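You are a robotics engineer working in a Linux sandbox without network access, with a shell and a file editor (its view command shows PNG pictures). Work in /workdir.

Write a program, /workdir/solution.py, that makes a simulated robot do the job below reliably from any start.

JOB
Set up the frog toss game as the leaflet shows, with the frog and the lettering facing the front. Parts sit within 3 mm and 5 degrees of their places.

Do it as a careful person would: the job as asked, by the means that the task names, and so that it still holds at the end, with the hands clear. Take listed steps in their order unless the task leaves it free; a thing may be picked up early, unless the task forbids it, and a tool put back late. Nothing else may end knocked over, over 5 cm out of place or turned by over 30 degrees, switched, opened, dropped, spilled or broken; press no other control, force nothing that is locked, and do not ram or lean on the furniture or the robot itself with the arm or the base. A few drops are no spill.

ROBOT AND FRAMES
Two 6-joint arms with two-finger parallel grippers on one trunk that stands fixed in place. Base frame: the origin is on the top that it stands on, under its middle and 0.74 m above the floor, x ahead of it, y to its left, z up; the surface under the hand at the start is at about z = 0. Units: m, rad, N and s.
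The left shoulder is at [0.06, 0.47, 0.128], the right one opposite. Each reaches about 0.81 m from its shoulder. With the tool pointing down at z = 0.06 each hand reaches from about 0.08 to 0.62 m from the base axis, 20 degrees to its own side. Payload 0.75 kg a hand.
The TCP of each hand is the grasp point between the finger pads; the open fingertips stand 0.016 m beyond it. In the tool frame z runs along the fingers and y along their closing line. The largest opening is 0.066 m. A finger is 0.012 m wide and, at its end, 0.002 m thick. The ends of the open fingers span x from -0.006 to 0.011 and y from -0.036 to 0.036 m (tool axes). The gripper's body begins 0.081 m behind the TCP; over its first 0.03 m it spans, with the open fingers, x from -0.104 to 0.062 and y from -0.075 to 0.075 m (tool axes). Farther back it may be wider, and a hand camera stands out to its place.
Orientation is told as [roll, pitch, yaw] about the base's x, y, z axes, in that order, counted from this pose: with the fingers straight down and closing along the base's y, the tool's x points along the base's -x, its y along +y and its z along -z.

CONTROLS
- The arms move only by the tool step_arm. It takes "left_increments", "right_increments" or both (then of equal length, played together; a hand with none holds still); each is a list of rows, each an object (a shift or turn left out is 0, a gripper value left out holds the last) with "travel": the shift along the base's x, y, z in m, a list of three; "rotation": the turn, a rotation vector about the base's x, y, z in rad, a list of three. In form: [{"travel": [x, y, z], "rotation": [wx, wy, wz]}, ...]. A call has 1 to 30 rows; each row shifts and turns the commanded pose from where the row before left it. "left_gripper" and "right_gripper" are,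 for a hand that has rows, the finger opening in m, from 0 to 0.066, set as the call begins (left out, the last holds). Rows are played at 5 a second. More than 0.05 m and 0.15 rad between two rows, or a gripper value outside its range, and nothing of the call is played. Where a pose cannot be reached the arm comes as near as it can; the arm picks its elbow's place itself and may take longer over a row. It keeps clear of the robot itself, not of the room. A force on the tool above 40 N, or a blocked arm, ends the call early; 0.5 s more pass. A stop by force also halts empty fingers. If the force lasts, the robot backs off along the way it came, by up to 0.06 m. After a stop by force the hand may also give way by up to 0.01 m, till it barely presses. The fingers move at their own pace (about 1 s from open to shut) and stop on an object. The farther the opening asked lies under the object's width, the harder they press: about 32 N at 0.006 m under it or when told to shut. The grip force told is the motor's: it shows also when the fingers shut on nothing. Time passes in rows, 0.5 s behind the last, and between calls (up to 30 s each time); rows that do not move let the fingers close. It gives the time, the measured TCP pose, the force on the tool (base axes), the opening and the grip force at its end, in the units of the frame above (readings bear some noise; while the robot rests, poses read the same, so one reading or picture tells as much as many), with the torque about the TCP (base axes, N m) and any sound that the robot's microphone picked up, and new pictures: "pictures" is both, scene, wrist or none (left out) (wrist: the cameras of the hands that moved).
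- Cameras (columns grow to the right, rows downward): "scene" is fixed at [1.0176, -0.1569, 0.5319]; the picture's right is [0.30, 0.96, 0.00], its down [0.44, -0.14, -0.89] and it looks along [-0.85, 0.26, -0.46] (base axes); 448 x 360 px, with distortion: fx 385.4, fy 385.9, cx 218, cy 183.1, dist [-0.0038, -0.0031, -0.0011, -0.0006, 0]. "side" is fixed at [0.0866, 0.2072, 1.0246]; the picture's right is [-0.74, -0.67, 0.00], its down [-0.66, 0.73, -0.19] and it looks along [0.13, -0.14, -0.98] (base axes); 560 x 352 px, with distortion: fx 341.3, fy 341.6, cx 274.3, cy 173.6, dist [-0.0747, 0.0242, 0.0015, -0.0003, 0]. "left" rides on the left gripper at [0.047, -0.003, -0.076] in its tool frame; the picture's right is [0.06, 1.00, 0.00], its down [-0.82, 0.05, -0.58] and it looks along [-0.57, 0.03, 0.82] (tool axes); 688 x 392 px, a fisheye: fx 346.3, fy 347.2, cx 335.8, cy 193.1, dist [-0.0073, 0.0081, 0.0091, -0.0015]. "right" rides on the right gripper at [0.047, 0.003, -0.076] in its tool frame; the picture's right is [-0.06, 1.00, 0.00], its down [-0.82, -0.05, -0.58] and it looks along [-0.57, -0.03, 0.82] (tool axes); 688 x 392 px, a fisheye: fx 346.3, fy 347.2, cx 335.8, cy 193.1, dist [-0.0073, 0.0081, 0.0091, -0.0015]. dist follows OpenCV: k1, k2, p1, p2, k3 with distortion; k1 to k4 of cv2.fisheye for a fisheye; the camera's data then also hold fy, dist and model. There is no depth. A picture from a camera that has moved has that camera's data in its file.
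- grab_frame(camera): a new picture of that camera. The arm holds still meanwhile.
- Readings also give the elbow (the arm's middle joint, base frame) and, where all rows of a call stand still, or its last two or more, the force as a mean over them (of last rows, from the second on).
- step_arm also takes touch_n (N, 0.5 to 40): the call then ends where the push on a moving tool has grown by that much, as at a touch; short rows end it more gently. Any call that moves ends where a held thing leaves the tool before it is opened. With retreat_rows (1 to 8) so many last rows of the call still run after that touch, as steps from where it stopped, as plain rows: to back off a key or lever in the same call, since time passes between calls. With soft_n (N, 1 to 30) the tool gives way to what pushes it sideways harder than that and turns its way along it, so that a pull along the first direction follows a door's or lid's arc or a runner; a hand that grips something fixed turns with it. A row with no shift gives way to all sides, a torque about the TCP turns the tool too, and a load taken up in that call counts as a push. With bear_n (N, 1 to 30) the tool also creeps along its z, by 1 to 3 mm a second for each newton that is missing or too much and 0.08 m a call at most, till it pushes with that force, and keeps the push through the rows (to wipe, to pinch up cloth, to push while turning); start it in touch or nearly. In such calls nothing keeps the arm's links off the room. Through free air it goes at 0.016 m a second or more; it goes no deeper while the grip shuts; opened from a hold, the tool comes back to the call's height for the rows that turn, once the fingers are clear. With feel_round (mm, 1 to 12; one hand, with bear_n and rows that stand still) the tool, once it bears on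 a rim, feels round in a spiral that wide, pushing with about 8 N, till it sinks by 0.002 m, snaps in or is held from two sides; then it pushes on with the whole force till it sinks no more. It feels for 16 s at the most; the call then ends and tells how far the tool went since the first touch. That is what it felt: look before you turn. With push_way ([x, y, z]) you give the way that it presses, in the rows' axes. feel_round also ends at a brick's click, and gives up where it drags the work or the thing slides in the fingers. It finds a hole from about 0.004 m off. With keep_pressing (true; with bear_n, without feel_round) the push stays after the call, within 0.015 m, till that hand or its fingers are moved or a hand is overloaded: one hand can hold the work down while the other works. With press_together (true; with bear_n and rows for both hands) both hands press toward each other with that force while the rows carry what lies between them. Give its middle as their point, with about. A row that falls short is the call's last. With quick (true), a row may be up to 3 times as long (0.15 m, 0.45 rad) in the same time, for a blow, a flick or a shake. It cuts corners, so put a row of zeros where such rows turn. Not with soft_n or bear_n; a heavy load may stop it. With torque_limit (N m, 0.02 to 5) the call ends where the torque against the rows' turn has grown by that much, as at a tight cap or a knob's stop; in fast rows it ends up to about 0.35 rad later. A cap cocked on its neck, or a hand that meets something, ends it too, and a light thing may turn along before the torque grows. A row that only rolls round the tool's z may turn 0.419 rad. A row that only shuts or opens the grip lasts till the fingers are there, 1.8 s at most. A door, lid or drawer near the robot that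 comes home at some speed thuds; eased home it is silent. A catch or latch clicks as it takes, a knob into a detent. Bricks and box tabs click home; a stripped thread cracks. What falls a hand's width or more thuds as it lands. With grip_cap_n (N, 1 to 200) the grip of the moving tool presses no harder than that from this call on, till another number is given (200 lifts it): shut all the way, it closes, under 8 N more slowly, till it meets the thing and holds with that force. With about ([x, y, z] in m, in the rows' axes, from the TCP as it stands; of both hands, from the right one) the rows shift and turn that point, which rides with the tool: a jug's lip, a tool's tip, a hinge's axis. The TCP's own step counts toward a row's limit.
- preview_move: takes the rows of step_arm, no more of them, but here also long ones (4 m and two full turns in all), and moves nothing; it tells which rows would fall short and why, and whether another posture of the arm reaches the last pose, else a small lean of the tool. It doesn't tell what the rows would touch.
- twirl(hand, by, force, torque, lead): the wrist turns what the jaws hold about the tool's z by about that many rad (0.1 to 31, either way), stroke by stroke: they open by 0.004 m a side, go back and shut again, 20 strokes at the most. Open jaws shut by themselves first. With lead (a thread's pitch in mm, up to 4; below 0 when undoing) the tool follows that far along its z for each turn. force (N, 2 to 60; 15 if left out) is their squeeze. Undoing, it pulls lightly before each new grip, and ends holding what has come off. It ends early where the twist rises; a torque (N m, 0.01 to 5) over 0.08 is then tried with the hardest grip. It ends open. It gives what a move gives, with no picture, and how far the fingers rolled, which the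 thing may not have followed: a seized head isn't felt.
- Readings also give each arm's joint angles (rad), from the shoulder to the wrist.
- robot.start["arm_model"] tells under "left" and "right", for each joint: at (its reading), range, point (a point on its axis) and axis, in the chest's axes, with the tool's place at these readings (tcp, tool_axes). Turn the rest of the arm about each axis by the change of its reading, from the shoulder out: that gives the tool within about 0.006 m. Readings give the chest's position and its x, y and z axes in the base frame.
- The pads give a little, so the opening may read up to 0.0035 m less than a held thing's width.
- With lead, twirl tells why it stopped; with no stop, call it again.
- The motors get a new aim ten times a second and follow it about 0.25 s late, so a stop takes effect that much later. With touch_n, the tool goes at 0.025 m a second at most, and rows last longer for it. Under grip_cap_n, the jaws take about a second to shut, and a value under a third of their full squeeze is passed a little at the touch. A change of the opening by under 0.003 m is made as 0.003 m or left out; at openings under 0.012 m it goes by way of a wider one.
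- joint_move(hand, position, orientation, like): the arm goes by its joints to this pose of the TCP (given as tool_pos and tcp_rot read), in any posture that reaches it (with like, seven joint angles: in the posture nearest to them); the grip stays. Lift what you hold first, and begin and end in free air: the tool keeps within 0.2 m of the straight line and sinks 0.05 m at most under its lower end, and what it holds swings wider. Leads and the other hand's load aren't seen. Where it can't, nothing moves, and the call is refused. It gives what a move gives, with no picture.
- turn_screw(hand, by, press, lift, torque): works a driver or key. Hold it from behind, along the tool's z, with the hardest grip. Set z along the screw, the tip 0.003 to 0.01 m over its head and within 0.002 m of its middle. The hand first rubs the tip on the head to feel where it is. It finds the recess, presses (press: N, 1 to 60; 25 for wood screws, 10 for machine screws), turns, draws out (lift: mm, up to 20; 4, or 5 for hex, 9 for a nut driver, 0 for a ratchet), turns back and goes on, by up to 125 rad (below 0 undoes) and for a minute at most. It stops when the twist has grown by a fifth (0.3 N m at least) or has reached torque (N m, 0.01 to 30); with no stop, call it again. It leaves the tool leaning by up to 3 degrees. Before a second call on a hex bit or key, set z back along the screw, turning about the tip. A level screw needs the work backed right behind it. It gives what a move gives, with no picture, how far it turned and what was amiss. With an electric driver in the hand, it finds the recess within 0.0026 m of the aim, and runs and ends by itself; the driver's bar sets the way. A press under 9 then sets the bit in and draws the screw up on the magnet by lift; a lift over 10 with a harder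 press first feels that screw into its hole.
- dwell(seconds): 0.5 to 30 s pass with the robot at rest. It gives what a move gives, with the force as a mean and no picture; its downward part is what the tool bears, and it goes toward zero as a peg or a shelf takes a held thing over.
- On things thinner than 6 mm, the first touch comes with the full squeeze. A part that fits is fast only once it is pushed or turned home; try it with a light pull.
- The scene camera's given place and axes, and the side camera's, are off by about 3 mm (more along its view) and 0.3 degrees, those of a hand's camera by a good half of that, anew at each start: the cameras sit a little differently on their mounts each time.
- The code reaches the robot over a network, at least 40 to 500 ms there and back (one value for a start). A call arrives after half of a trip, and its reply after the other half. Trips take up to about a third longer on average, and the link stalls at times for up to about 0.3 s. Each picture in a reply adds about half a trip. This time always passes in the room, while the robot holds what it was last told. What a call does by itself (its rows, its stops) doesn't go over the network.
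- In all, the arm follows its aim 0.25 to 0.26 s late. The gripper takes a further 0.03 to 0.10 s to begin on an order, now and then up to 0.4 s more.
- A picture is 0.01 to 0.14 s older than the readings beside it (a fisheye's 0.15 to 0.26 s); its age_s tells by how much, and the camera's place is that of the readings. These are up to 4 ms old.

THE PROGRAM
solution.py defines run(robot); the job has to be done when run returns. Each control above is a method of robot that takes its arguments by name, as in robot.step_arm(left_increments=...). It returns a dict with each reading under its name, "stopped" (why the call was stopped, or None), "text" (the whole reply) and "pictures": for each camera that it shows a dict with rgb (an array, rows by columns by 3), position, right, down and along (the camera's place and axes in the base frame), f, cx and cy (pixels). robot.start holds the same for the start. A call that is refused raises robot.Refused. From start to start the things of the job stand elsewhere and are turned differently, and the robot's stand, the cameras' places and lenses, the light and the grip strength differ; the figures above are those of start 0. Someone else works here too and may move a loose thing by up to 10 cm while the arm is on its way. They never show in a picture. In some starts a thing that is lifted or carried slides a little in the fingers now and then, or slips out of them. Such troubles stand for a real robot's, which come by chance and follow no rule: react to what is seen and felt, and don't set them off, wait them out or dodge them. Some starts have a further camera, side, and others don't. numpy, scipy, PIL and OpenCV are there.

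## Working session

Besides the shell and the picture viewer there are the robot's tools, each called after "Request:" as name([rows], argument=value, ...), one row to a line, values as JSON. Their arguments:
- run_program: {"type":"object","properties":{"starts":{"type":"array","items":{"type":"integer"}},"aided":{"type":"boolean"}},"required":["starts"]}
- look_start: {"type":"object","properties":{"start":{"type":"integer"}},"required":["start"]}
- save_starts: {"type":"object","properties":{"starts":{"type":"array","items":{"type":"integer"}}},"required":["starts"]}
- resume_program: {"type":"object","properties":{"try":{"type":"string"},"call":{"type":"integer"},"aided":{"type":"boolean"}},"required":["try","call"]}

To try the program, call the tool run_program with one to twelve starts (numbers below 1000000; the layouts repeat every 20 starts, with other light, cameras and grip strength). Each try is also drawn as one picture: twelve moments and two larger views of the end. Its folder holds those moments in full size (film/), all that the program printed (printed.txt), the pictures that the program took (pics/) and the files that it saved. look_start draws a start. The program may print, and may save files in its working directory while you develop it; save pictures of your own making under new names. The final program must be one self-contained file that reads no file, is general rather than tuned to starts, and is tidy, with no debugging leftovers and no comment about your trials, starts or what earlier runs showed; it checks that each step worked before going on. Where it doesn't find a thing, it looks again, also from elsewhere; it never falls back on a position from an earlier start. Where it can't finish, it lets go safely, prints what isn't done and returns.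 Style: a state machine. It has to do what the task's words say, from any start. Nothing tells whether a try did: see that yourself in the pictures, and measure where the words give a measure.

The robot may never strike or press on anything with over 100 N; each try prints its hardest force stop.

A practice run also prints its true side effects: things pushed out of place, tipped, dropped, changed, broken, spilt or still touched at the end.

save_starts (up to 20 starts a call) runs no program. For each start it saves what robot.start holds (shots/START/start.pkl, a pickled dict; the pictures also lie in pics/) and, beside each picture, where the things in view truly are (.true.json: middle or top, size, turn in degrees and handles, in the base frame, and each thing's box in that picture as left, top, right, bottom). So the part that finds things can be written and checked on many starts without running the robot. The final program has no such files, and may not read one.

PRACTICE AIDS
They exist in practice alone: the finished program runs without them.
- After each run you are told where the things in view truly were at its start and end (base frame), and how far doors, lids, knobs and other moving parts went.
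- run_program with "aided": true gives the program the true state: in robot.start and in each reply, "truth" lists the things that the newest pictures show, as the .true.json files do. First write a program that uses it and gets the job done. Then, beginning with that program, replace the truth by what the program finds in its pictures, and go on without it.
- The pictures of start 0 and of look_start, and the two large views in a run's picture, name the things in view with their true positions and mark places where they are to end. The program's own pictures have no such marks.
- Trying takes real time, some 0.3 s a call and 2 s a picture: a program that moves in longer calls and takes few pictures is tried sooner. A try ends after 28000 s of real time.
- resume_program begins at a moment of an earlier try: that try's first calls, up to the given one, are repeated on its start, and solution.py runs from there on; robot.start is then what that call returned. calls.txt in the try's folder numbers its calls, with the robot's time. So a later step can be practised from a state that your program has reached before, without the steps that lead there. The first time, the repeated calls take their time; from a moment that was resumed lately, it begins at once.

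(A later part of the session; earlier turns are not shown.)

```bash
cd /workdir && cat src/fit.py src/search.py src/survey.py
```

```text
# ---------------------------------------------------------------- fitting shapes to pictures

def greenness(colour):
    return np.log(colour + 6.0) @ np.float32([-0.5, 1, -0.5])


def likeness(colour, paint):
    """How much colours (..., 3) look like a paint, from 0 to 1."""
    r, g, b = (colour[..., k] + 6.0 for k in range(3))
    if paint == GREEN:
        v = (np.log(g / r) - 0.15) / 0.3 * (g > b)
    elif paint == RED:
        # The lacquer turns pink and then white where it mirrors a lamp.
        pink = np.minimum((np.log(r * b / g ** 2) - 0.02) / 0.12, (r - 130) / 40) * (r > g)
        white = np.minimum((r - 235) / 20, 0.7) * (r > g - 1)
        v = np.max([(np.log(r / np.maximum(g, b)) - 0.3) / 0.5, pink, white], axis=0)
    elif paint == BLUE:
        v = (np.minimum(np.log(b / r) / 2, np.log(b / g)) - 0.12) / 0.2
    elif paint == YELLOW:
        v = np.minimum((np.log(np.minimum(r, g) / b) - 0.2) / 0.35, (np.minimum(r, g) - b - 10) / 25)
    else:
        v = np.log(170 / np.maximum(np.maximum(r, g), b)) / 0.8
    return np.clip(v, 0, 1)


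def likeness_map(image, paint, pixel):
    """The same for a picture with pixels of a size in m; white and steel are told by their surroundings."""
    def shape(picture, how, size):
        return cv2.morphologyEx(picture, how, np.ones((int(size / pixel) | 1,) * 2))

    light = np.log(image.min(-1) + 10)
    if paint == STEEL:
        return np.clip(shape(light, cv2.MORPH_BLACKHAT, 0.014) / 0.45, 0, 1)
    if paint == WHITE:
        pale = [shape(shape(picture, cv2.MORPH_CLOSE, 0.012), cv2.MORPH_TOPHAT, 0.055) for picture in (light, -greenness(image))]
        return np.clip(pale[0] / 0.4 + pale[1] / 0.1, 0, 1)
    return likeness(image, paint)


def contrast(inside, outside, paint):
    """How much a change of colour looks like leaving a paint, from 0 to 1."""
    if paint == GREEN:
        strength = [np.maximum(c @ np.float32([-0.75, 1, -0.25]), 8) for c in (inside, outside)]
        return np.clip(np.log(strength[0] / strength[1]) / 0.6, 0, 1)
    if paint in (WHITE, STEEL, MINT):
        lighter = np.log((inside.min(-1) + 10) / (outside.min(-1) + 10)) / 0.2
        greener = (greenness(inside) - greenness(outside)) / 0.05
        return np.clip(np.maximum(-lighter if paint == STEEL else lighter, greener if paint == MINT else -greener), 0, 1)
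    if paint == PLAIN:
        return np.clip(norm(inside - outside) / 30, 0, 1)
    change = 1.5 * (likeness(inside, paint) - likeness(outside, paint))
    if paint == YELLOW:
        # Brass turns white where it mirrors a lamp, and olive where it mirrors the green top.
        glare = np.clip((inside.min(-1) - 170) / 50, 0, 1) * np.clip((inside[..., 0] - outside[..., 0] - 20) / 50, 0, 1)
        depth = [np.maximum(c @ np.float32([0.7, 0.3, -1]), 0) + 12 for c in (inside, outside)]
        fading = (np.log(depth[0] / depth[1]) - 0.3) / 0.6 * likeness(inside, YELLOW)
        change = np.max([change, fading, 0.7 * glare, 0.7 * (likeness(outside, GREEN) - likeness(inside, GREEN))], axis=0)
    return np.clip(change, 0, 1)


class View:
    """A picture with its camera's pose, that pose's covariance, and the solids that may hide things in it."""

    def __init__(self, rgb, lens, camera, blind):
        self.rgb = None if rgb is None else cv2.GaussianBlur(rgb.astype(np.float32), (0, 0), 0.7)
        self.lens, self.camera, self.blind = lens, camera, blind
        self.doubt = spread(0.001, 0.004)
        self.room = {}

    def pixels(self, P):
        return self.lens.pixels((P - self.camera[:3, 3]) @ self.camera[:3, :3])

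    def shows(self, uv):
        """Which pixels lie in the picture and off the camera's own fingers."""
        x, y = np.round(uv[..., 0]).astype(int), np.round(uv[..., 1]).astype(int)
        return ~self.blind[y.clip(0, self.lens.height - 1), x.clip(0, self.lens.width - 1)]

    def first_hit(self, P, things):
        """Along the sight lines through points: how far the first of the things is, and its paint."""
        eye = self.camera[:3, 3]
        rays = unit(P - eye)
        far, paint = np.full(len(P), np.inf), np.full(len(P), -1)
        for body, T in things:
            d, p = body.first_hit(apply(inv(T), eye), rays @ T[:3, :3])
            paint = np.where(d < far, p, paint)
            far = np.minimum(far, d)
        return far, paint

    def others(self, skip):
        return [thing for name, thing in self.room.items() if name not in skip]

    def sees(self, P, skip=(), slack=0.002):
        """Which points have a free line of sight."""
        seen = self.shows(self.pixels(P))
        Q = P[seen]
        seen[seen] = self.first_hit(Q, self.others(skip))[0] > norm(Q - self.camera[:3, 3]) - slack
        return seen


def spread(shift, turn):
    """Covariance of a pose from its standard deviations (one number each, or three)."""
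    return np.diag(np.r_[np.ones(3) * shift, np.ones(3) * turn] ** 2)


def expected_edges(view, body, T, name, creases):
    """The edges of a body that a view should show: points (body axes), image normals and paints."""
    eye = apply(inv(T), view.camera[:3, 3])
    P, out, paint, crease = body.outline(eye)
    marked = np.zeros(len(P), bool)
    if body.marks is not None and eye[2] > body.marks[0][0, 2]:
        Q, normal = body.marks
        side = unit(np.cross(np.cross(normal, UP), Q - eye))
        side *= np.sign(np.sum(side * normal, 1))[:, None]
        P, out = np.vstack([P, Q]), np.vstack([out, side])
        paint, crease = np.r_[paint, np.full(len(Q), body.paints[0])], np.r_[crease, np.zeros(len(Q), bool)]
        marked = np.r_[marked, np.ones(len(Q), bool)]
    W, out = apply(T, P), out @ T[:3, :3].T
    keep = view.shows(view.pixels(W)) & (W[:, 2] > -0.002) & (creases | ~crease)
    P, W, out, paint, crease, marked = (a[keep] for a in (P, W, out, paint, crease, marked))
    far = norm(W - view.camera[:3, 3])
    pixel = (far / view.lens.f[0])[:, None] * out
    own, behind = view.first_hit(W + 0.5 * pixel, [(body, T)])
    keep = marked | np.where(crease, own > far - 0.0015, own > far + 0.001)
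    if creases:
        inner = view.first_hit(W - 0.5 * pixel, [(body, T)])[0]
        keep &= ~crease | (np.minimum(own, inner) > far - 0.0015) & (body.distance(P) > -1e-5)
    others = view.others([name])
    if others:
        beside, beyond = view.first_hit(W + 3 * pixel, others)
        keep &= (beside > far - 0.004) & (view.first_hit(W - 2 * pixel, others)[0] > far - 0.001)
        behind = np.where(np.isfinite(own), behind, beyond)
    paint = np.where(~marked & (crease | (behind == paint)), PLAIN, paint)
    keep &= creases | (paint != PLAIN)
    return P[keep], unit(view.pixels(W + pixel) - view.pixels(W))[keep], paint[keep]


def find_edges(view, uv, normal, paint, reach):
    """Along each normal: the offset of the likeliest edge, in pixels, and its weight (0 if there is none)."""
    s = np.arange(-reach - 2, reach + 2.1, 0.5)
    line = uv[:, None] + s[None, :, None] * normal[:, None]
    colour = sample(view.rgb, line)
    clear = view.shows(line)
    slope = norm(colour[:, 4:-2] - colour[:, 2:-4])
    before, here, after = slope[:, :-2], slope[:, 1:-1], slope[:, 2:]
    weight = np.zeros(here.shape, np.float32)
    for p in np.unique(paint):
        weight[paint == p] = contrast(colour[paint == p, :-8], colour[paint == p, 8:], p)
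    weight *= (here >= before) & (here > after) & (here > 3) & clear[:, :-8] & clear[:, 8:]
    weight *= np.sqrt(np.minimum(here / 15, 1))
    s = s[4:-4]
    weight[paint == PLAIN] *= np.abs(s) <= 2.5
    best = np.argmax(weight * np.exp(-0.5 * (s / (0.8 * reach)) ** 2), axis=1)
    k = np.arange(len(uv))
    a, b, c = before[k, best], here[k, best], after[k, best]
    offset = s[best] + 0.25 * np.clip((a - c) / np.minimum(a - 2 * b + c, -1e-6), -1, 1)
    return offset, np.where(weight[k, best] > 0.2, weight[k, best], 0)


class Fit:
    """The result of fitting a body: its pose, the cameras' poses, covariances and how well edges matched."""

    def __init__(self, T, cameras, covariance, matched, expected):
        self.T, self.cameras, self.covariance = T, cameras, covariance
        self.matched, self.expected = np.array(matched), np.array(expected)
        self.share = self.matched.sum() / max(self.expected.sum(), 1)
        self.merit = self.matched.sum() - 0.4 * self.expected.sum()

    def good(self, share=0.55, count=25):
        return self.share >= share and self.matched.sum() >= count


def fit(body, T, doubt, views, name=None, reaches=(12, 8, 5, 3, 3)):
    """Move a body (prior T, covariance doubt) and the cameras until the outlines lie on the pictures' edges."""
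    priors = [T] + [v.camera for v in views]
    poses = list(priors)
    n = 6 * len(priors)
    firm = np.zeros((n, n))
    for k, C in enumerate([doubt] + [v.doubt for v in views]):
        firm[6 * k:6 * k + 6, 6 * k:6 * k + 6] = np.linalg.inv(C)
    for stage in reaches:
        seen = []
        for view, camera in zip(views, poses[1:]):
            view.camera = camera
            P, normal, paint = expected_edges(view, body, poses[0], name, stage <= 3)
            uv = view.pixels(apply(poses[0], P))
            # From near by, the same doubt spans more pixels.
            near = np.clip(0.18 / norm(apply(poses[0], P) - camera[:3, 3]).min(initial=1), 1, 2.5)
            reach = round(3 + (stage - 3) * near)
            offset, weight = find_edges(view, uv, normal, paint, reach)
            weight = weight * np.where(paint == PLAIN, 0.4, 1) * min(1, 150 / max(1, np.count_nonzero(weight)))
            seen.append((P, normal, uv + normal * offset[:, None], weight, paint != PLAIN, reach))
        for _ in range(3):
            H, b = firm.copy(), -firm @ np.concatenate([twist(A, B) for A, B in zip(poses, priors)])
            matched, expected = [], []
            for k, (view, (P, normal, target, weight, painted, reach)) in enumerate(zip(views, seen), 1):
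                view.camera = poses[k]
                W = apply(poses[0], P)
                uv = view.pixels(W)
                miss = np.sum((target - uv) * normal, 1)
                G = np.stack([np.sum((view.pixels(W + 1e-5 * e) - uv) * normal, 1) / 1e-5 for e in np.eye(3)], 1)
                J = np.hstack([G, np.cross(W - poses[0][:3, 3], G), -G, -np.cross(W - poses[k][:3, 3], G)])
                w = weight / (1 + (miss / (reach / 4)) ** 2) / (0.3 * reach) ** 2
                at = np.r_[0:6, 6 * k:6 * k + 6]
                H[np.ix_(at, at)] += J.T @ (J * w[:, None])
                b[at] += J.T @ (w * miss)
                matched.append(np.count_nonzero(painted & (weight > 0) & (np.abs(miss) < 1.5)))
                expected.append(np.count_nonzero(painted))
            step = np.linalg.solve(H, b).reshape(-1, 6)
            poses = [moved(A, d[:3], d[3:]) for A, d in zip(poses, step)]
    for view, camera in zip(views, priors[1:]):
        view.camera = camera
    return Fit(poses[0], poses[1:], np.linalg.inv(H), matched, expected)


# ---------------------------------------------------------------- searching pictures for shapes

def explained(eye, P, far, hit, paint):
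    """Which sight lines through P, meeting a known thing's paint hit after far, could show a paint without it being there."""
    if paint in (WHITE, STEEL):
        return (hit != GREEN) & (eye[2] + np.minimum(far, 2) * unit(P - eye)[:, 2] > 0.0095)
    return np.isin(hit, (paint, PRINT))


class Patch:
    """Part of a view, redrawn round a point: how much each pixel speaks for a paint, and how far one sees there."""

    def __init__(self, view, centre, radius, pixel, paint, skip):
        eye = view.camera[:3, 3]
        self.size = n = int(2 * radius / pixel)
        along = unit(centre - eye)
        u, w = across(along)
        b, a = grid(*[(np.arange(2 * n) + 0.5 - n) * pixel / 2] * 2)
        P = (centre + a[:, None] * u + b[:, None] * w).reshape(2 * n, 2 * n, 3)
        uv = view.pixels(P)
        evidence = (likeness_map(sample(view.rgb, uv), paint, pixel / 2) - 0.4) * view.shows(uv)
        self.evidence = cv2.resize(evidence.astype(np.float32), (n, n), interpolation=cv2.INTER_AREA).ravel()
        P = cv2.resize(P, (n, n), interpolation=cv2.INTER_AREA).reshape(-1, 3)
        far, paints = view.first_hit(P, view.others(skip))
        self.evidence[cv2.dilate(np.uint8(explained(eye, P, far, paints, paint)).reshape(n, n), np.ones((3, 3))).ravel() > 0] = 0
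        self.depth = np.float32(far * (unit(P - eye) @ along) + 0.004)
        axes = np.array([u, w, along])
        axes[:2] = axes[:2] * norm(centre - eye) / pixel + along * n / 2
        self.projection = np.c_[axes, -axes @ eye]

    def scores(self, points, T):
        """For each pose: the evidence in the pixels that the points cover."""
        n, points = self.size, np.c_[points, np.ones(len(points))].T.astype(np.float32)
        scores = []
        for some in np.array_split(T, len(T) * points.shape[1] // 200000 + 1):
            x, y, depth = ((self.projection @ some).astype(np.float32) @ points).transpose(1, 0, 2)
            depth = np.maximum(depth, 1e-3)
            x, y = x / depth, y / depth
            inside = (x >= 0) & (x < n) & (y >= 0) & (y < n)
            pixel = (y.astype(np.int32) * n + x.astype(np.int32)) * inside
            pixel *= depth < self.depth[pixel]
            covered = np.zeros((len(some), n * n), np.float32)
            covered.ravel()[pixel + np.arange(len(some))[:, None] * n * n] = 1
            scores.append(covered[:, 1:] @ self.evidence[1:])
        return np.concatenate(scores)


def search(layers, seeds, sway, views, pixel, skip=(), twins=(np.eye(4),), count=6, breadth=1200):
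    """Climb from seed poses to the distinct poses where the layers (paint, points) best cover their paints.

    sway is the size of the first random steps: three shifts and three turns about the layers' middle.
    """
    random = np.random.default_rng(0)
    points = np.vstack([P for _, P in layers])
    middle = points.mean(0)
    reach = norm(points - middle).max()
    centres = apply(seeds, middle)
    radius = reach + norm(centres - centres.mean(0)).max() + 3 * max(sway[:3])
    patches = [(Patch(view, centres.mean(0), radius, pixel, paint, skip), P - middle) for view in views for paint, P in layers]

    def rate(T):
        return sum(patch.scores(P, T) for patch, P in patches)

    T = seeds @ pose(middle)
    score = rate(T)
    for scale, lines in zip(0.75 ** np.arange(9), np.geomspace(breadth // 8, 2 * count, 9).astype(int)):
        keep = distinct(T, np.argsort(-score), lines, twins, 0.35 * reach, 0.35)
        T, score = T[keep], score[keep]
        steps = random.normal(size=(len(T), int(breadth * scale / len(T)) + 1, 6)) * sway * scale
        steps *= random.uniform(0.2, 1, steps.shape[:2] + (1,))
        tries = moved(np.repeat(T, steps.shape[1], 0), *np.hsplit(steps.reshape(-1, 6), 2))
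        rated = rate(tries).reshape(len(T), -1)
        best = np.arange(len(T)) * rated.shape[1] + rated.argmax(1)
        T = np.where((rated.max(1) > score)[:, None, None], tries[best], T)
        score = np.maximum(score, rated.max(1))
    keep = distinct(T, np.argsort(-score), count, twins, 0.35 * reach, 0.35)
    return T[keep] @ pose(-middle), score[keep] * pixel ** 2 / len(views)


def distinct(T, order, count, twins, shift, turn):
    """The first poses in an order that differ from all earlier ones by more than a shift or a turn."""
    keep, left = [], np.asarray(order)
    while len(left) and len(keep) < count:
        keep.append(left[0])
        turned = np.min([angle(T[left], T[left[0]] @ twin) for twin in twins], axis=0)
        left = left[(norm(T[left, :3, 3] - T[left[0], :3, 3]) > shift) | (turned > turn)]
    return keep


def spots(views, paint, heights, skip=()):
    """Places over the desk where the views agree on a paint that nothing known explains, the clearest first."""
    step = 0.004
    x, y = np.arange(DESK[0, 0], DESK[1, 0], step), np.arange(DESK[0, 1], DESK[1, 1], step)
    found = []
    for height in heights:
        P = np.stack(grid(x, y, [height]), 1)
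        pixels = [view.pixels(P) for view in views]
        seen = np.array([view.shows(uv) for view, uv in zip(views, pixels)])
        shown = np.array([likeness_map(sample(view.rgb, uv).reshape(len(x), len(y), 3), paint, step).ravel() > 0.5
                          for view, uv in zip(views, pixels)])
        seen &= np.sum(shown & seen, 0) > 0.2 * np.sum(seen, 0)
        for view, free in zip(views, seen):
            eye, Q = view.camera[:3, 3], P[free]
            far, hit = view.first_hit(Q, view.others(skip))
            landing = (eye + (Q - eye) * eye[2] / max(eye[2] - height, 1e-3))[:, :2]
            on_desk = np.all((landing > DESK[0]) & (landing < DESK[1]), 1)
            free[free] = (far > norm(Q - eye)) & ~explained(eye, Q, far, hit, paint) & (hit != RED) & (on_desk | np.isfinite(far))
        vote = np.sum(shown & seen, 0) / (np.sum(seen, 0) + 1)
        mask = np.uint8(vote > 0.4).reshape(len(x), len(y))
        labels = (cv2.connectedComponents(cv2.dilate(mask, np.ones((3, 3))))[1] * mask).ravel()
        found += [(np.sum(vote[labels == k] ** 3), P[labels == k].mean(0)) for k in np.flatnonzero(np.bincount(labels) > 3) if k]
    places = []
    for _, place in sorted(found, key=lambda spot: -spot[0]):
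        if all(norm(place[:2] - other[:2]) > 0.035 for other in places):
            places.append(place)
    return places


# ---------------------------------------------------------------- calibrating the arms on the game table

class Calibration:
    """Finds, from pictures of the table, its place and how each arm differs from its drawing."""

    PICTURES = 6
    # How far off these may be: the joints' readings, the shoulder's pose, the camera's pose on the hand.
    LEEWAY = np.repeat([0.03, 0.003, 0.0045, 0.0004, 0.002], [6, 3, 3, 3, 3])

    def __init__(self, rig):
        self.rig, self.table = rig, rig.room.things["game table"]
        self.sightings, self.places, self.views = [], [], []
        self.mounts = {}

    def run(self):
        rig = self.rig
        first = {arm: rig.robot.start["pictures"][arm.side]["rgb"] for arm in rig.arms}
        for arm in rig.arms:
            arm.find_mount([first[arm]])
            self.mounts[arm] = arm.mount
        self.add(rig.view(rig.arms[0], first[rig.arms[0]]))
        for arm in rig.arms:
            rig.take_aim(arm)
        for arm in rig.arms:
            rig.park(rig.room.other(arm))
            self.look_round(arm)
        for view in self.views:
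            view.camera, view.doubt = view.arm.at(view.reading + view.arm.offset) @ view.arm.mount, spread(0.001, 0.004)
        return self.views

    def look_round(self, arm):
        """Take pictures of the table from postures that differ as much as they can."""
        pictures, used = [], [arm.q]

        def liking(toward, Q):
            novelty = norm((Q[:, None] - used) * [2, 1.5, 1.5, 1, 1, 0.5]).min(1)
            return 0.6 * np.minimum(novelty, 2) + 0.8 * np.minimum(toward[:, 2], 0.8)

        for _ in range(2 * self.PICTURES):
            T = flat(0.3, 0.05, 0, TOP) if self.table.T is None else self.table.T
            points = apply(T, TABLE.cloth[::53] + 0.003 * UP)
            view = self.rig.observe(arm, points, (0.26, 0.32), liking)
            if view is None:
                break
            pictures.append(view.rgb)
            used.append(arm.q)
            self.add(view)
            if sum(s[0] is arm for s in self.sightings) >= self.PICTURES:
                arm.mount = self.mounts[arm]
                arm.find_mount(pictures)
                self.mounts[arm] = arm.mount
                self.adopt(*self.solve(self.sightings, self.places)[1:])
                return
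        raise Trouble(f"the {arm.side} hand did not get to see the game table")

    def add(self, view):
        view.doubt = spread(1e-5, 1e-5)
        self.views.append(view)
        guesses = table_guesses(view, flat(0.28, 0.06, 0), np.arange(24))
        found = max((fit(TABLE, T, spread(0.02, 0.1), [view]) for T in guesses), key=lambda result: result.share)
        if not found.good(0.8, 100):
            return
        view.doubt = spread(0.01, 0.03)
        found = fit(TABLE, found.T, spread(1e-5, 1e-5), [view], reaches=(3, 3))
        weight = np.linalg.cholesky(np.linalg.inv(0.35 * found.covariance[6:, 6:] + spread(0.0003, 0.001))).T
        seen = (view.arm, view.reading, inv(found.T) @ found.cameras[0], weight)
        # The table stands where it stood, unless the picture is much better explained by a new place.
        options = [(self.places + [(*found.T[:2, 3], yaw_of(found.T))], 60)] + [(self.places, 0)] * bool(self.places)
        results = []
        for places, price in options:
            sightings = self.sightings + [(*seen, len(places) - 1)]
            cost, models, places = self.solve(sightings, places)
            results.append((cost + price, sightings, models, places))
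        _, self.sightings, models, places = min(results, key=lambda result: result[0])
        self.adopt(models, places)

    def changed(self, arm, change):
        """Joint offsets, shoulder pose and camera mount."""
        return change[:6], moved(arm.drawn_base, change[6:9], change[9:12]), pose(change[12:15], rot(change[15:])) @ self.mounts[arm]

    def solve(self, sightings, places):
        """The cost, each arm's model and the table's places that fit the sightings best."""
        whose, readings, cameras, weights, where = (np.array(column) for column in zip(*sightings))

        def split(x):
            changes = x[:36].reshape(2, 18) * self.LEEWAY
            return {arm: self.changed(arm, c) for arm, c in zip(self.rig.arms, changes)}, x[36:].reshape(-1, 3) / 100

        def misfit(x):
            models, places = split(x)
            seen = np.array([flat(*place, TOP) for place in places])[where] @ cameras
            reckoned = seen.copy()
            for arm, (offset, base, mount) in models.items():
                reckoned[whose == arm] = forward(base, readings[whose == arm] + offset)[0] @ mount
            return np.r_[x[:36], (weights @ twist(reckoned, seen)[..., None]).ravel()]

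        result = least_squares(misfit, np.r_[np.zeros(36), 100 * np.ravel(places)], xtol=1e-5, ftol=1e-5)
        return (2 * result.cost, *split(result.x))

    def adopt(self, models, places):
        self.places = list(places)
        self.table.T = flat(*places[-1], TOP)
        for arm, model in models.items():
            arm.goal = arm.goal + model[0] - arm.offset
            arm.offset, arm.base, arm.mount = model


def table_guesses(view, near, turns):
    """Poses where the table's top would cover the green in a view, round a pose and turned from it in steps of 15 degrees."""
    round_it = np.arange(-0.18, 0.19, 0.04)
    seeds = planar(near[0, 3] + round_it, near[1, 3] + round_it, yaw_of(near) + turns * np.pi / 12, TOP)
    view.room = view.robot
    return search([(GREEN, TABLE.cloth)], seeds, np.array([0.02, 0.02, 0.012, 0.06, 0.06, 0.12]), [view], 0.007)[0]
```

```bash
cd /workdir && cat src/shapes.py src/arm.py src/room.py
```

```text
# ---------------------------------------------------------------- the things of the job

DESK = np.array([(0.02, -0.52), (0.68, 0.56)])
TOP = 0.062


def table_body():
    """The game table, with its origin in the middle of its top and its front toward -y."""
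    slots = [(0, 45, 14.2, 14.2)]
    rings = [(0, -48)]
    for s in (-1, 1):
        slots += [(28 * s, -48, 6.2, 12.2), (53.75 * s, -48, 5.8, 12.2), (102.25 * s, -48, 5.8, 12.2),
                  (70 * s, 104, 30.2, 9.2), (126 * s, 60, 9.2, 25.2), (126 * s, -60, 9.2, 25.2)]
        rings += [(74 * s, 45), (78 * s, -48)]
    marks = [(x + 18.8 * np.cos(a), y + 18.8 * np.sin(a), -np.cos(a), -np.sin(a))
             for x, y in rings for a in np.arange(28) * np.pi / 14]
    for x, y, w, l in slots:
        for s in (-1, 1):
            marks += [(x + s * w / 2, y + t * l, -s, 0) for t in np.linspace(-0.3, 0.3, 2 + int(l / 6))]
            marks += [(x + t * w, y + s * l / 2, 0, -s) for t in np.linspace(-0.3, 0.3, 2 + int(w / 6))]
    marks = np.array(marks)
    hulls = [(GREEN, box((-140, 140), (-120, 120), (-16, 0))), (PLAIN, box((-140, 140), (-120, 120), (-62, -16)))]
    table = Body(hulls, marks=(np.c_[marks[:, :2] / 1000, np.zeros(len(marks))], np.c_[marks[:, 2:], np.zeros(len(marks))]), step=0.008)
    x, y = grid(np.arange(-138, 140, 4), np.arange(-118, 120, 4))
    top = np.stack([x, y, 0 * x], 1)
    table.cloth = top[norm(top[:, None, :2] - rings).min(1) > 20] / 1000
    return table


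def finger_hulls(opening):
    hulls = []
    for s in (-1, 1):
        blade = np.array([(9.83, 0, 16), (9.83, 1.22, 16), (0.09, -0.3, 16), (0.09, 1.22, 16), (21.28, 5.5, -39), (21.28, 23, -39),
                          (-26.1, 6.9, -56), (-26.1, 25, -56)]) / 1000
        root = plate([(21.28, -40.1), (27.94, -46), (28.2, -51), (25.43, -56), (19, -59), (0, -59), (0, -45)], (7.2, 25.15))
        slide = box((-26, 19), (8.2, 27.2), (-81, -55))
        hulls += [(DARK, (c + [0, opening / 2, 0]) * [1, s, 1]) for c in (blade, root, slide)]
    return hulls


TABLE = table_body()


def frog_body():
    """Origin where its peg meets its plate; it faces -y."""
    hulls = [(YELLOW, box((-22.2, 22.2), (-21.4, 25.2), (0, 7.2))), (YELLOW, peg(0, 0, 14, 14, 18.2, 1.1, 3.5)),
             (PLAIN, rod((0, -13.5, 33), (0, -13.5, 45), 11.2, 10))]
    blobs = [egg(YELLOW, (0, 3.9, 24.3), (16.7, 24.5, 16.6), -0.755), egg(YELLOW, (0, -14.2, 33), (16, 16, 5.1), 0.06),
             egg(YELLOW, (0, -11, 44), (16.1, 16.2, 5.2), -0.447)]
    for s in (-1, 1):
        hulls.append((YELLOW, rod((15.7 * s, -9.1, 23.8), (16.3 * s, -16.1, 7.2), 3.5, 6)))
        blobs += [egg(YELLOW, (9 * s, -8.1, 49.5), (4.4, 4.4, 4.4)), egg(YELLOW, (14.4 * s, 10.8, 15.5), (8.3, 14.4, 8.2), -0.35)]
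    return Body(hulls, blobs)


def stand_body():
    """Origin under the middle of its frame; the posts stand along x."""
    hulls = []
    for s in (-1, 1):
        hulls += [(BLUE, box((21 * s, 30.9 * s), (-25.9, 25.9), (0, 3.8))), (BLUE, box((-21, 21), (19.7 * s, 25.9 * s), (0, 3.8))),
                  (BLUE, box((25.1 * s, 30.9 * s), (-9, 9), (3.8, 33.4))), (PLAIN, peg(28 * s, 0, 6, 12, 14.2, 1, 3))]
        for t in (-1, 1):
            tine = [(3, 33.4), (3, 41.8), (4.9, 45.7), (9, 45.7), (9, 33.4)]
            hulls.append((BLUE, np.array([(s * x, t * y, z) for x in (25.1, 30.9) for y, z in tine]) / 1000))
    return Body(hulls)


def wheel_body():
    """Origin in its middle; the axle lies along x."""
    paddles = [(WHITE, box((-20, 20), (-19.1, 19.1), (-0.9, 0.9)) @ Rx(a)) for a in (np.pi / 4, -np.pi / 4)]
    return Body(paddles + [(STEEL, rod((-23.5, 0, 0), (23.5, 0, 0), 5, 12)), (STEEL, rod((-36, 0, 0), (36, 0, 0), 2.3, 12))])


def hoop_body():
    """Origin midway between its feet, which stand along x."""
    hulls = [(YELLOW, plate([(r * np.cos(a), 15.9 + r * np.sin(a)) for r in (20.1, 28) for a in np.radians([k, k + 30])], (-7, 7)))
             for k in range(0, 180, 30)]
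    for s in (-1, 1):
        hulls += [(YELLOW, box((20.1 * s, 28 * s), (-7, 7), (0, 15.9))), (PLAIN, peg(24.25 * s, 0, 5.5, 12, 14, 1, 3))]
    return Body(hulls)


def wall_body(top, tab, length):
    """Origin on the lower edge midway between the tabs; the lettering faces -y, a side wall's tall end +x."""
    outline = [(top[0][0], 0), (top[-1][0], 0)] + top
    return Body([(RED, plate(outline, (-4.5, 4.5)))] + [(YELLOW, peg(s * tab, 0, length, 9, 17.8, 1, 3.5)) for s in (-1, 1)], step=0.003)


FROG, STAND, WHEEL, HOOP = frog_body(), stand_body(), wheel_body(), hoop_body()
SIDE = wall_body([(-104.8, 28.3), (-85, 38.4), (70, 84), (98.8, 87.6)], 60, 25)
BACK = wall_body([(32.75 * k, (129, 126.6, 119.6, 107.4, 90)[abs(k)]) for k in range(-4, 5)], 70, 30)
LETTERING = np.stack(grid(np.arange(-60, 61, 3), [0], np.arange(40, 110, 3)), 1) / 1000


def board_body():
    hulls = [box((-85, 85), (-135, 135), (0, 9)), box((-62.5, -22.5), (70, 110), (9, 29))]
    for s in (-1, 1):
        hulls.append(box((-76, -9), (17.3 * s, 25.7 * s), (9, 25)))
        hulls += [box((13, 72), (y + 6.7 * s, y + 12.4 * s), (9, 21)) for y in (5, 90)]
    return Body([(MINT, h) for h in hulls], step=0.005)


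def rack_body():
    hulls = [box((-75, 75), (-145, 145), (0, 9))]
    hulls += [box((x + 5.5 * s, x + 11.5 * s), (-90, 90), (9, 41)) for x in (-50, 0, 50) for s in (-1, 1)]
    return Body([(MINT, h) for h in hulls], step=0.006)


BOARD, RACK = board_body(), rack_body()
LEAFLET = Body([(PRINT, np.array([(x, y, z) for x in (-210, 210) for y, z in ((-96.5, 0), (96.5, 0), (57, 265))]) / 1000)], step=0.01)


def leaflet_pictures():
    """The green and the red of the leaflet's pictures, as points on its face."""
    u, w = grid(np.arange(-200, 200, 5), np.arange(0, 260, 5))
    P = (np.outer(u, (1, 0, 0)) + np.outer(w, (0, 0.5, 0.866)) + (-5, -100, 0)) / 1000

    def ovals(*rows):
        return np.any([np.hypot((u - a) / c, (w - b) / d) < 1 for a, b, c, d in rows], axis=0)

    return [(GREEN, P[ovals((-147, 202, 38, 22), (52, 67, 30, 16), (156, 67, 44, 38))]),
            (RED, P[ovals((-135, 93, 30, 12), (60, 99, 30, 14))])]


UNSEEN = Body([(PLAIN, box((130, 600), (-600, 600), (0, 180))), (PLAIN, box((-100, 130), (-330, 330), (0, 180))),
               (PLAIN, plate([(430, 0), (570, 290), (800, 290), (800, 0)], (-260, 440)))])
PALM = [(DARK, h) for h in (
    box((-22, 22), (-76, 76), (-100, -76)), box((-38, 40), (-40, 40), (-102, -94)), box((-30, 30), (-30, 30), (-215, -96)),
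    box((42, 62), (-9, 9), (-94, -75)), box((22, 50), (-6, 6), (-98, -88)),
    plate([(-68, -138), (-108, -118), (-99, -95), (-58, -116)], (-22, 22)), plate([(-30, -116), (-30, -136), (-68, -138), (-60, -116)], (-14, 14)))]
UPPER_ARM = Body([(DARK, rod((0, 0, 0), (0, 0, 306), 50))])
FORE_ARM = Body([(DARK, rod((0, 0, -20), (0, 0, 335), 58, 12))])
ARM_BASE = Body([(DARK, rod((0, 0, -128), (0, 0, 20), 70)), (DARK, rod((0, 0, -128), (0, 0, -110), 110))])
POLE = Body([(PLAIN, np.vstack([rod((0, 0, 0), (0, 0, 60), 50), rod((-60, 0, 700), (-60, 0, 701), 60)]))])


@lru_cache(None)
def hand_body(millimetres):
    """Fingers and palm at an opening."""
    return Body(finger_hulls(millimetres / 1000) + PALM)


@lru_cache(None)
def finger_points():
    """Points that cover the shut finger on the +y side, closer together toward its tip."""
    finger = Body(finger_hulls(0)[3:])
    fine, coarse = finger.skin(0.004), finger.skin(0.01)
    return np.vstack([fine[fine[:, 2] > -0.015], coarse[coarse[:, 2] <= -0.015]])


@lru_cache(None)
def palm_points():
    return Body(PALM).skin(0.02)


def hand_points(opening):
    finger = finger_points() + [0, opening / 2, 0]
    return np.vstack([finger, finger * [1, -1, 1], palm_points()])


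# ---------------------------------------------------------------- the arms

WIDE = 0.066


class Trouble(Exception):
    """A step did not work; the state machine decides how to go on."""


class NoWay(Trouble):
    """A move could not be planned, so nothing has moved."""


class TableMoved(Trouble):
    """The pictures don't show the game table where it stood."""


class Arm:
    """One arm: its readings, its calibration, and what it was last told."""

    LOW = np.array([-2.6, -1.6, 0.47, -2.2, 0.3, -2.9])
    HIGH = np.array([2.6, 1.1, 2.9, 2.2, 2.08, 2.9])
    LEVER = np.array([0.5, 0.5, 0.4, 0.2, 0.25, 0.12])
    # A joint comes to rest off its aim: by sag per N m of weight, and by friction against its motion.
    SAG = np.array([0, 3.2, 2.3, 12, 8, 0]) / 1000
    FRICTION = np.array([5.5, 2.2, 4.5, 3, 2.7, 5]) / 1000
    FRICTION_UNDER_LOAD = np.array([0, 1.8, 1.2, 0, 0, 0]) / 1000

    def __init__(self, side, start):
        self.side = side
        self.signs = np.array([-1, 1, 1, -1, 1, -1]) if side == "left" else np.ones(6)
        self.shoulder = np.add(start["chest position"], start["arm_model"][side]["point"][1])
        self.base = self.drawn_base = pose(self.shoulder)
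        self.offset, self.trim, self.way = np.zeros(6), np.zeros(6), np.zeros(6)
        self.load, self.grasp, self.width = None, None, None
        self.read(start)
        self.lose_aim()
        picture = start["pictures"][side]
        self.lens = Lens(picture)
        self.mount = inv(self.told(start)) @ camera_pose(picture)
        self._blinds = {}

    def told(self, reply):
        turn = Rotation.from_euler("xyz", reply[self.side + "_tcp_rot"]).as_matrix()
        return pose(reply[self.side + "_tool_pos"], turn @ TOOL_DOWN)

    def read(self, reply):
        joints = np.delete(reply[self.side + "_joint angles"], 2) * self.signs
        solved = inverse(self.drawn_base, self.told(reply))
        self.reading = (joints + solved) / 2 if np.abs(joints - solved).max() < 0.01 else joints
        self.opening = reply[self.side + "_opening"]
        self.force = np.array(reply[self.side + "_wrist_force"])

    def lose_aim(self):
        """After a stop the controller takes the measured pose as its aim."""
        self.aim, self.goal, self.aim_known = self.reading.copy(), self.q, False

    @property
    def q(self):
        return self.reading + self.offset

    @property
    def tool(self):
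        return self.at(self.q)

    def at(self, q):
        return forward(self.base, q)[0]

    def as_drawn(self, q):
        """The tool pose as the controller reckons it."""
        return forward(self.drawn_base, q)[0]

    def solve(self, T):
        return inverse(self.base, T)

    def slack(self, q):
        """How far joint angles are from a limit or a singular posture, in rad; below 0 they won't do."""
        wrist = forward(np.eye(4), q)[1][..., 3, :2]
        return np.minimum(np.minimum(q - self.LOW, self.HIGH - q).min(-1), 5 * (norm(wrist) - 0.11))

    def aim_for(self, q, way):
        """What to command so that the joints, each moving the given way, come to rest at q."""
        weight = gravity(q)
        friction = self.FRICTION + self.FRICTION_UNDER_LOAD * np.abs(weight)
        return q - self.offset + self.trim - self.SAG * weight + friction * way

    def rows(self, path):
        """Rows of step_arm that take the joints through a path."""
        rows, here = [], self.q
        for q in path:
            step = q - here
            self.way = np.where(np.abs(step) > 2e-5, np.clip(step / 0.0015, -1, 1), self.way)
            aim = self.aim_for(q, self.way)
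            change = twist(self.as_drawn(aim), self.as_drawn(self.aim))
            n = int(max(norm(change[:3]) / 0.046, norm(change[3:]) / 0.14)) + 1
            rows += [{"travel": (change[:3] / n).tolist(), "rotation": (change[3:] / n).tolist()}] * n
            self.aim, self.goal, here = aim, q, q
        return rows

    def link_points(self, q):
        """Points along the middle of the forearm and the outer half of the upper arm."""
        points = forward(self.base, q)[1]
        shoulder, elbow, wrist = (points[..., k, None, :] for k in (1, 2, 3))
        t = np.linspace(0, 1, 8)[:, None]
        return np.concatenate([elbow + (shoulder - elbow) * t / 2, elbow + (wrist - elbow) * t * 1.08], -2)

    def solids(self, q=None, opening=None):
        """The arm as bodies with their poses."""
        T, points, _ = forward(self.base, self.q if q is None else q)
        solids = {self.side + " hand": (hand_body(round(1000 * (self.opening if opening is None else opening))), T)}
        for name, body, a, b in (("upper arm", UPPER_ARM, points[1], points[2]), ("forearm", FORE_ARM, points[2], points[3])):
            solids[f"{self.side} {name}"] = body, pose(a, np.stack([*across(b - a), unit(b - a)], 1))
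        return solids

    def blind(self, opening=None):
        """The pixels of this hand's camera that its own fingers cover, or the picture's rim if opening is below 0."""
        key = round(1000 * (self.opening if opening is None else opening))
        if key not in self._blinds:
            mask = np.ones((self.lens.height, self.lens.width), np.uint8)
            mask[1:-1, 1:-1] = 0
            for _, corners in finger_hulls(key / 1000) if key >= 0 else ():
                edges = np.vstack([np.linspace(a, b, 6) for a, b in combinations(corners, 2)])
                uv = self.lens.pixels(apply(inv(self.mount), edges))
                cv2.fillConvexPoly(mask, cv2.convexHull(uv.round().astype(np.int32)), 1)
            self._blinds[key] = cv2.dilate(mask, np.ones((7, 7), np.uint8)) > 0
        return self._blinds[key]

    def find_mount(self, pictures):
        """Learn how the camera sits on the hand from where the open fingers show in its pictures."""
        lifted, found = pose(UP), []
        fingers = Body(finger_hulls(self.opening))
        for rgb in pictures:
            view = View(rgb, self.lens, lifted @ self.mount, self.blind(-1))
            view.doubt = spread(0.0017, 0.003)
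            result = fit(fingers, lifted, spread(1e-5, 1e-5), [view], reaches=(8, 6, 4, 3.4, 3.4))
            if result.good():
                found.append(twist(result.cameras[0], view.camera))
        if found:
            change = np.median(found, axis=0)
            self.mount, self._blinds = moved(self.mount, change[:3], change[3:]), {}


def timed(arm, corners, pace):
    """A path through joint-space corners cut into rows, slowing at each corner; pace is a row's length in m."""
    path = []
    for a, b in zip(corners, corners[1:]):
        T = arm.at(np.linspace(a, b, 13))
        steps = np.maximum(norm(np.diff(T[:, :3, 3], axis=0)), 0.3 * angle(T[1:], T[:-1]))
        length = np.r_[0, np.cumsum(np.maximum(steps, 0.2 * np.abs(b - a).max() / 12) + 1e-9)]
        n = int(length[-1] / pace) + 3
        speed = np.minimum(np.minimum(np.arange(n) + 1, n - np.arange(n)), 3)
        shares = np.interp(np.cumsum(speed) / speed.sum() * length[-1], length, np.linspace(0, 1, 13))
        path += [a + (b - a) * share for share in shares]
    return path


# ---------------------------------------------------------------- the room, and ways through it

class Thing:
    """Something on the desk, with its pose once that is known, and the turns that leave it looking the same."""

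    def __init__(self, name, body, twins=()):
        self.name, self.body = name, body
        self.twins = [np.eye(4)] + [pose(R=R) for R in twins]
        self.paint = body.paints[0]
        self.T, self.last_seen = None, None

    def lose(self):
        if self.T is not None:
            self.T, self.last_seen = None, self.centre

    @property
    def points(self):
        return self.body.skin(0.007 if self.body.radius < 0.08 else 0.016)

    @property
    def centre(self):
        return apply(self.T, self.body.middle)


def gaps(P, solids, desk=True, reach=0.06):
    """For each set of points in P (sets, points, 3): how near it comes to the solids, at most reach."""
    gap = np.minimum(P[..., 2].min(1), reach) if desk else np.full(len(P), reach)
    middle = (P.min(1) + P.max(1)) / 2
    radius = norm(P.max(1) - middle)
    for body, T in solids:
        back = inv(T)
        centre = apply(back, middle)
        sets = np.flatnonzero(norm(centre - centre.clip(body.low, body.high)) < radius + reach)
        local = P[sets] @ back[:3, :3].T + back[:3, 3]
        near = np.all((local > body.low - reach) & (local < body.high + reach), -1)
        if near.any():
            d = np.full(near.shape, reach)
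            d[near] = body.distance(local[near])
            gap[sets] = np.minimum(gap[sets], d.min(1))
    return gap


class Room:
    """What is known to stand where, and which postures and ways of the arms are free."""

    def __init__(self, arms, things):
        self.arms = arms
        self.things = {thing.name: thing for thing in things}
        self.fixed = {"pole": (POLE, pose()), **{arm.side + " base": (ARM_BASE, pose(arm.shoulder)) for arm in arms}}
        self.fixed["unseen"] = UNSEEN, pose()
        self.random = np.random.default_rng(0)

    def other(self, arm):
        return self.arms[arm is self.arms[0]]

    def solids(self, skip=()):
        known = {t.name: (t.body, t.T) for t in self.things.values() if t.T is not None and t not in skip}
        return {**self.fixed, **known}

    def could_lie(self, thing, T):
        """Whether a thing in a pose would rest on something, without being inside it or in its very place."""
        P = apply(T, thing.points)
        solids = [(t.body, t.T) for t in self.things.values() if t.T is not None and t is not thing]
        gap = gaps(P[:, None], solids)
        sunk = np.mean(gap[thing.points[:, 2] >= 0] < -0.005)  # pegs may be in their slots
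        return P[:, 2].min() > -0.01 and gap.min() < 0.03 and sunk < 0.18 and np.mean(gap < 0.001) < 0.7

    def heights(self, P, skip=()):
        """The height of what lies on the desk at each of some points."""
        eye = P.mean(0) + 10 * UP
        rays = unit(P - eye)
        far = np.min([body.first_hit(apply(inv(T), eye), rays @ T[:3, :3])[0] for body, T in self.solids(skip).values()], axis=0)
        return np.maximum(eye[2] + far * rays[:, 2], 0)

    def obstacles(self, arm, skip=(), alone=False):
        """What an arm must keep off; alone leaves out the other arm and its load, which can make way."""
        other = self.other(arm)
        solids = self.solids((*skip, arm.load, other.load if alone else None))
        return list(solids.values()) + ([] if alone else list(other.solids().values()))

    def gap(self, arm, Q, opening=None, skip=(), alone=False, loaded=True):
        """How near the arm, with what it holds, comes to anything at each of the postures Q."""
        Q = np.atleast_2d(Q)
        points = hand_points(arm.opening if opening is None else opening)
        if loaded and arm.load:
            points = np.vstack([points, apply(inv(arm.grasp), arm.load.points)])
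        obstacles = self.obstacles(arm, skip, alone)
        return np.minimum(gaps(apply(arm.at(Q), points), obstacles), self.link_gap(arm, Q, obstacles))

    def link_gap(self, arm, Q, obstacles):
        return gaps(arm.link_points(Q), [s for s in obstacles if s is not self.fixed[arm.side + " base"]], reach=0.1) - 0.04

    def route(self, arm, goal, margin=0.025, tries=150):
        """Joint-space corners of a free way to a posture, or None."""
        ends = np.array([arm.goal, goal])
        tools = arm.at(ends)
        end_gaps = self.gap(arm, ends)
        if end_gaps[1] < 0.002:
            return None

        def free(Q):
            away = norm(arm.at(Q)[:, None, :3, 3] - tools[:, :3, 3])
            needed = np.minimum(margin, (end_gaps - 0.002 + 0.2 * away).min(1))
            return (self.gap(arm, Q) >= needed) & (arm.slack(Q) > min(0, arm.slack(ends).min()) - 0.02)

        def toward(a, b):
            """How far the straight way from a to b is free: b itself, a posture short of it, or None."""
            Q = np.linspace(a, b, int(np.abs((b - a) * arm.LEVER).sum() / 0.02) + 2)
            for first in range(1, len(Q), 12):
                blocked = first + np.flatnonzero(~free(Q[first:first + 12]))
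                if len(blocked):
                    return Q[blocked[0] - 2] if blocked[0] > 2 else None
            return b

        def grow(tree, q):
            branch = min(tree, key=lambda branch: norm((branch[-1] - q) * arm.LEVER))
            end = toward(branch[-1], q)
            if end is not None:
                tree.append(branch + [end])
            return end

        def straighten(way):
            kept = [0]
            while kept[-1] < len(way) - 1:
                kept.append(next((k for k in range(len(way) - 1, kept[-1] + 1, -1)
                                  if toward(way[kept[-1]], way[k]) is way[k]), kept[-1] + 1))
            return [way[k] for k in kept]

        if toward(ends[0], goal) is goal:
            return list(ends)
        # Two trees of free ways grow from the ends, first up and back, then at random, until they meet.
        trees = [[[q]] for q in ends]
        stops = [arm.solve(moved(T, lift * way)) for lift in (0.06, 0.13) for T in tools for way in (UP, -T[:3, 2])]
        for k in range(tries):
            one = k // 2 % 2
            mix = ends[0] + (ends[1] - ends[0]) * self.random.uniform(0, 1, 6)
            if k < len(stops):
                q = stops[k]
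            elif k % 2:
                q = arm.solve(moved(arm.at(mix), self.random.uniform((-0.08, -0.08, 0), (0.05, 0.08, 0.2))))
            else:
                q = (mix if k % 3 else ends[one]) + self.random.normal(size=6) * 0.08 / arm.LEVER
            end = grow(trees[one], q)
            if end is not None and grow(trees[1 - one], end) is end:
                way = straighten(trees[0][-1] + trees[1][-1][-2::-1])
                return straighten([p for a, b in zip(way, way[1:]) for p in (a, (a + b) / 2)] + way[-1:])
        return None

    def viewpoints(self, arm, points, distances, liking, skip=(), alone=False, count=6, dip=0.35):
        """Postures from which the open hand's camera sees the points, the best first.

        liking rates the directions toward the camera and the postures. The points lie dip rad off the fingers' line.
        """
        centre = points.mean(0)
        far, turn, rise, spin = grid(distances, np.arange(16) * np.pi / 8, np.radians([20, 32, 45, 58, 72, 86]),
                                     np.arange(12) * np.pi / 6)
        R = Rz(turn) @ Ry(rise - np.pi / 2) @ Rz(spin) @ TOOL_DOWN
        toward = -R[:, :, 2]
        R = R @ Ry(dip)
        T = pose(centre + toward * far[:, None] - R @ arm.mount[:3, 3], R)
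        Q = arm.solve(T)
        score = (liking(toward, Q) - 0.25 * norm((Q - arm.goal) * arm.LEVER) - 1.5 * (far - min(distances))
                 - 0.5 * np.maximum(0.15 - arm.slack(Q), 0))
        order = np.argsort(-score)
        order = order[(arm.slack(Q[order]) > 0.02) & (T[order, 2, 3] > 0.06)]
        view = View(None, arm.lens, None, arm.blind(WIDE))
        view.room = dict(enumerate(s for s in self.obstacles(arm, skip, alone) if s[0] is not UNSEEN))
        rated = []
        for batch in np.array_split(order, len(order) // 60 + 1):
            if len(batch) == 0 or len(rated) >= count and sorted(rated)[-count][0] > score[batch[0]]:
                break
            for k, gap in zip(batch, self.gap(arm, Q[batch], WIDE, alone=alone)):
                view.camera = T[k] @ arm.mount
                seen = view.sees(points).mean() if gap > 0.022 else 0
                if seen > 0.3:
                    rated.append((score[k] + 2.5 * (seen - 1) - 10 * max(0.04 - gap, 0), k))
        return [Q[k] for _, k in sorted(rated, reverse=True)[:count]]
```

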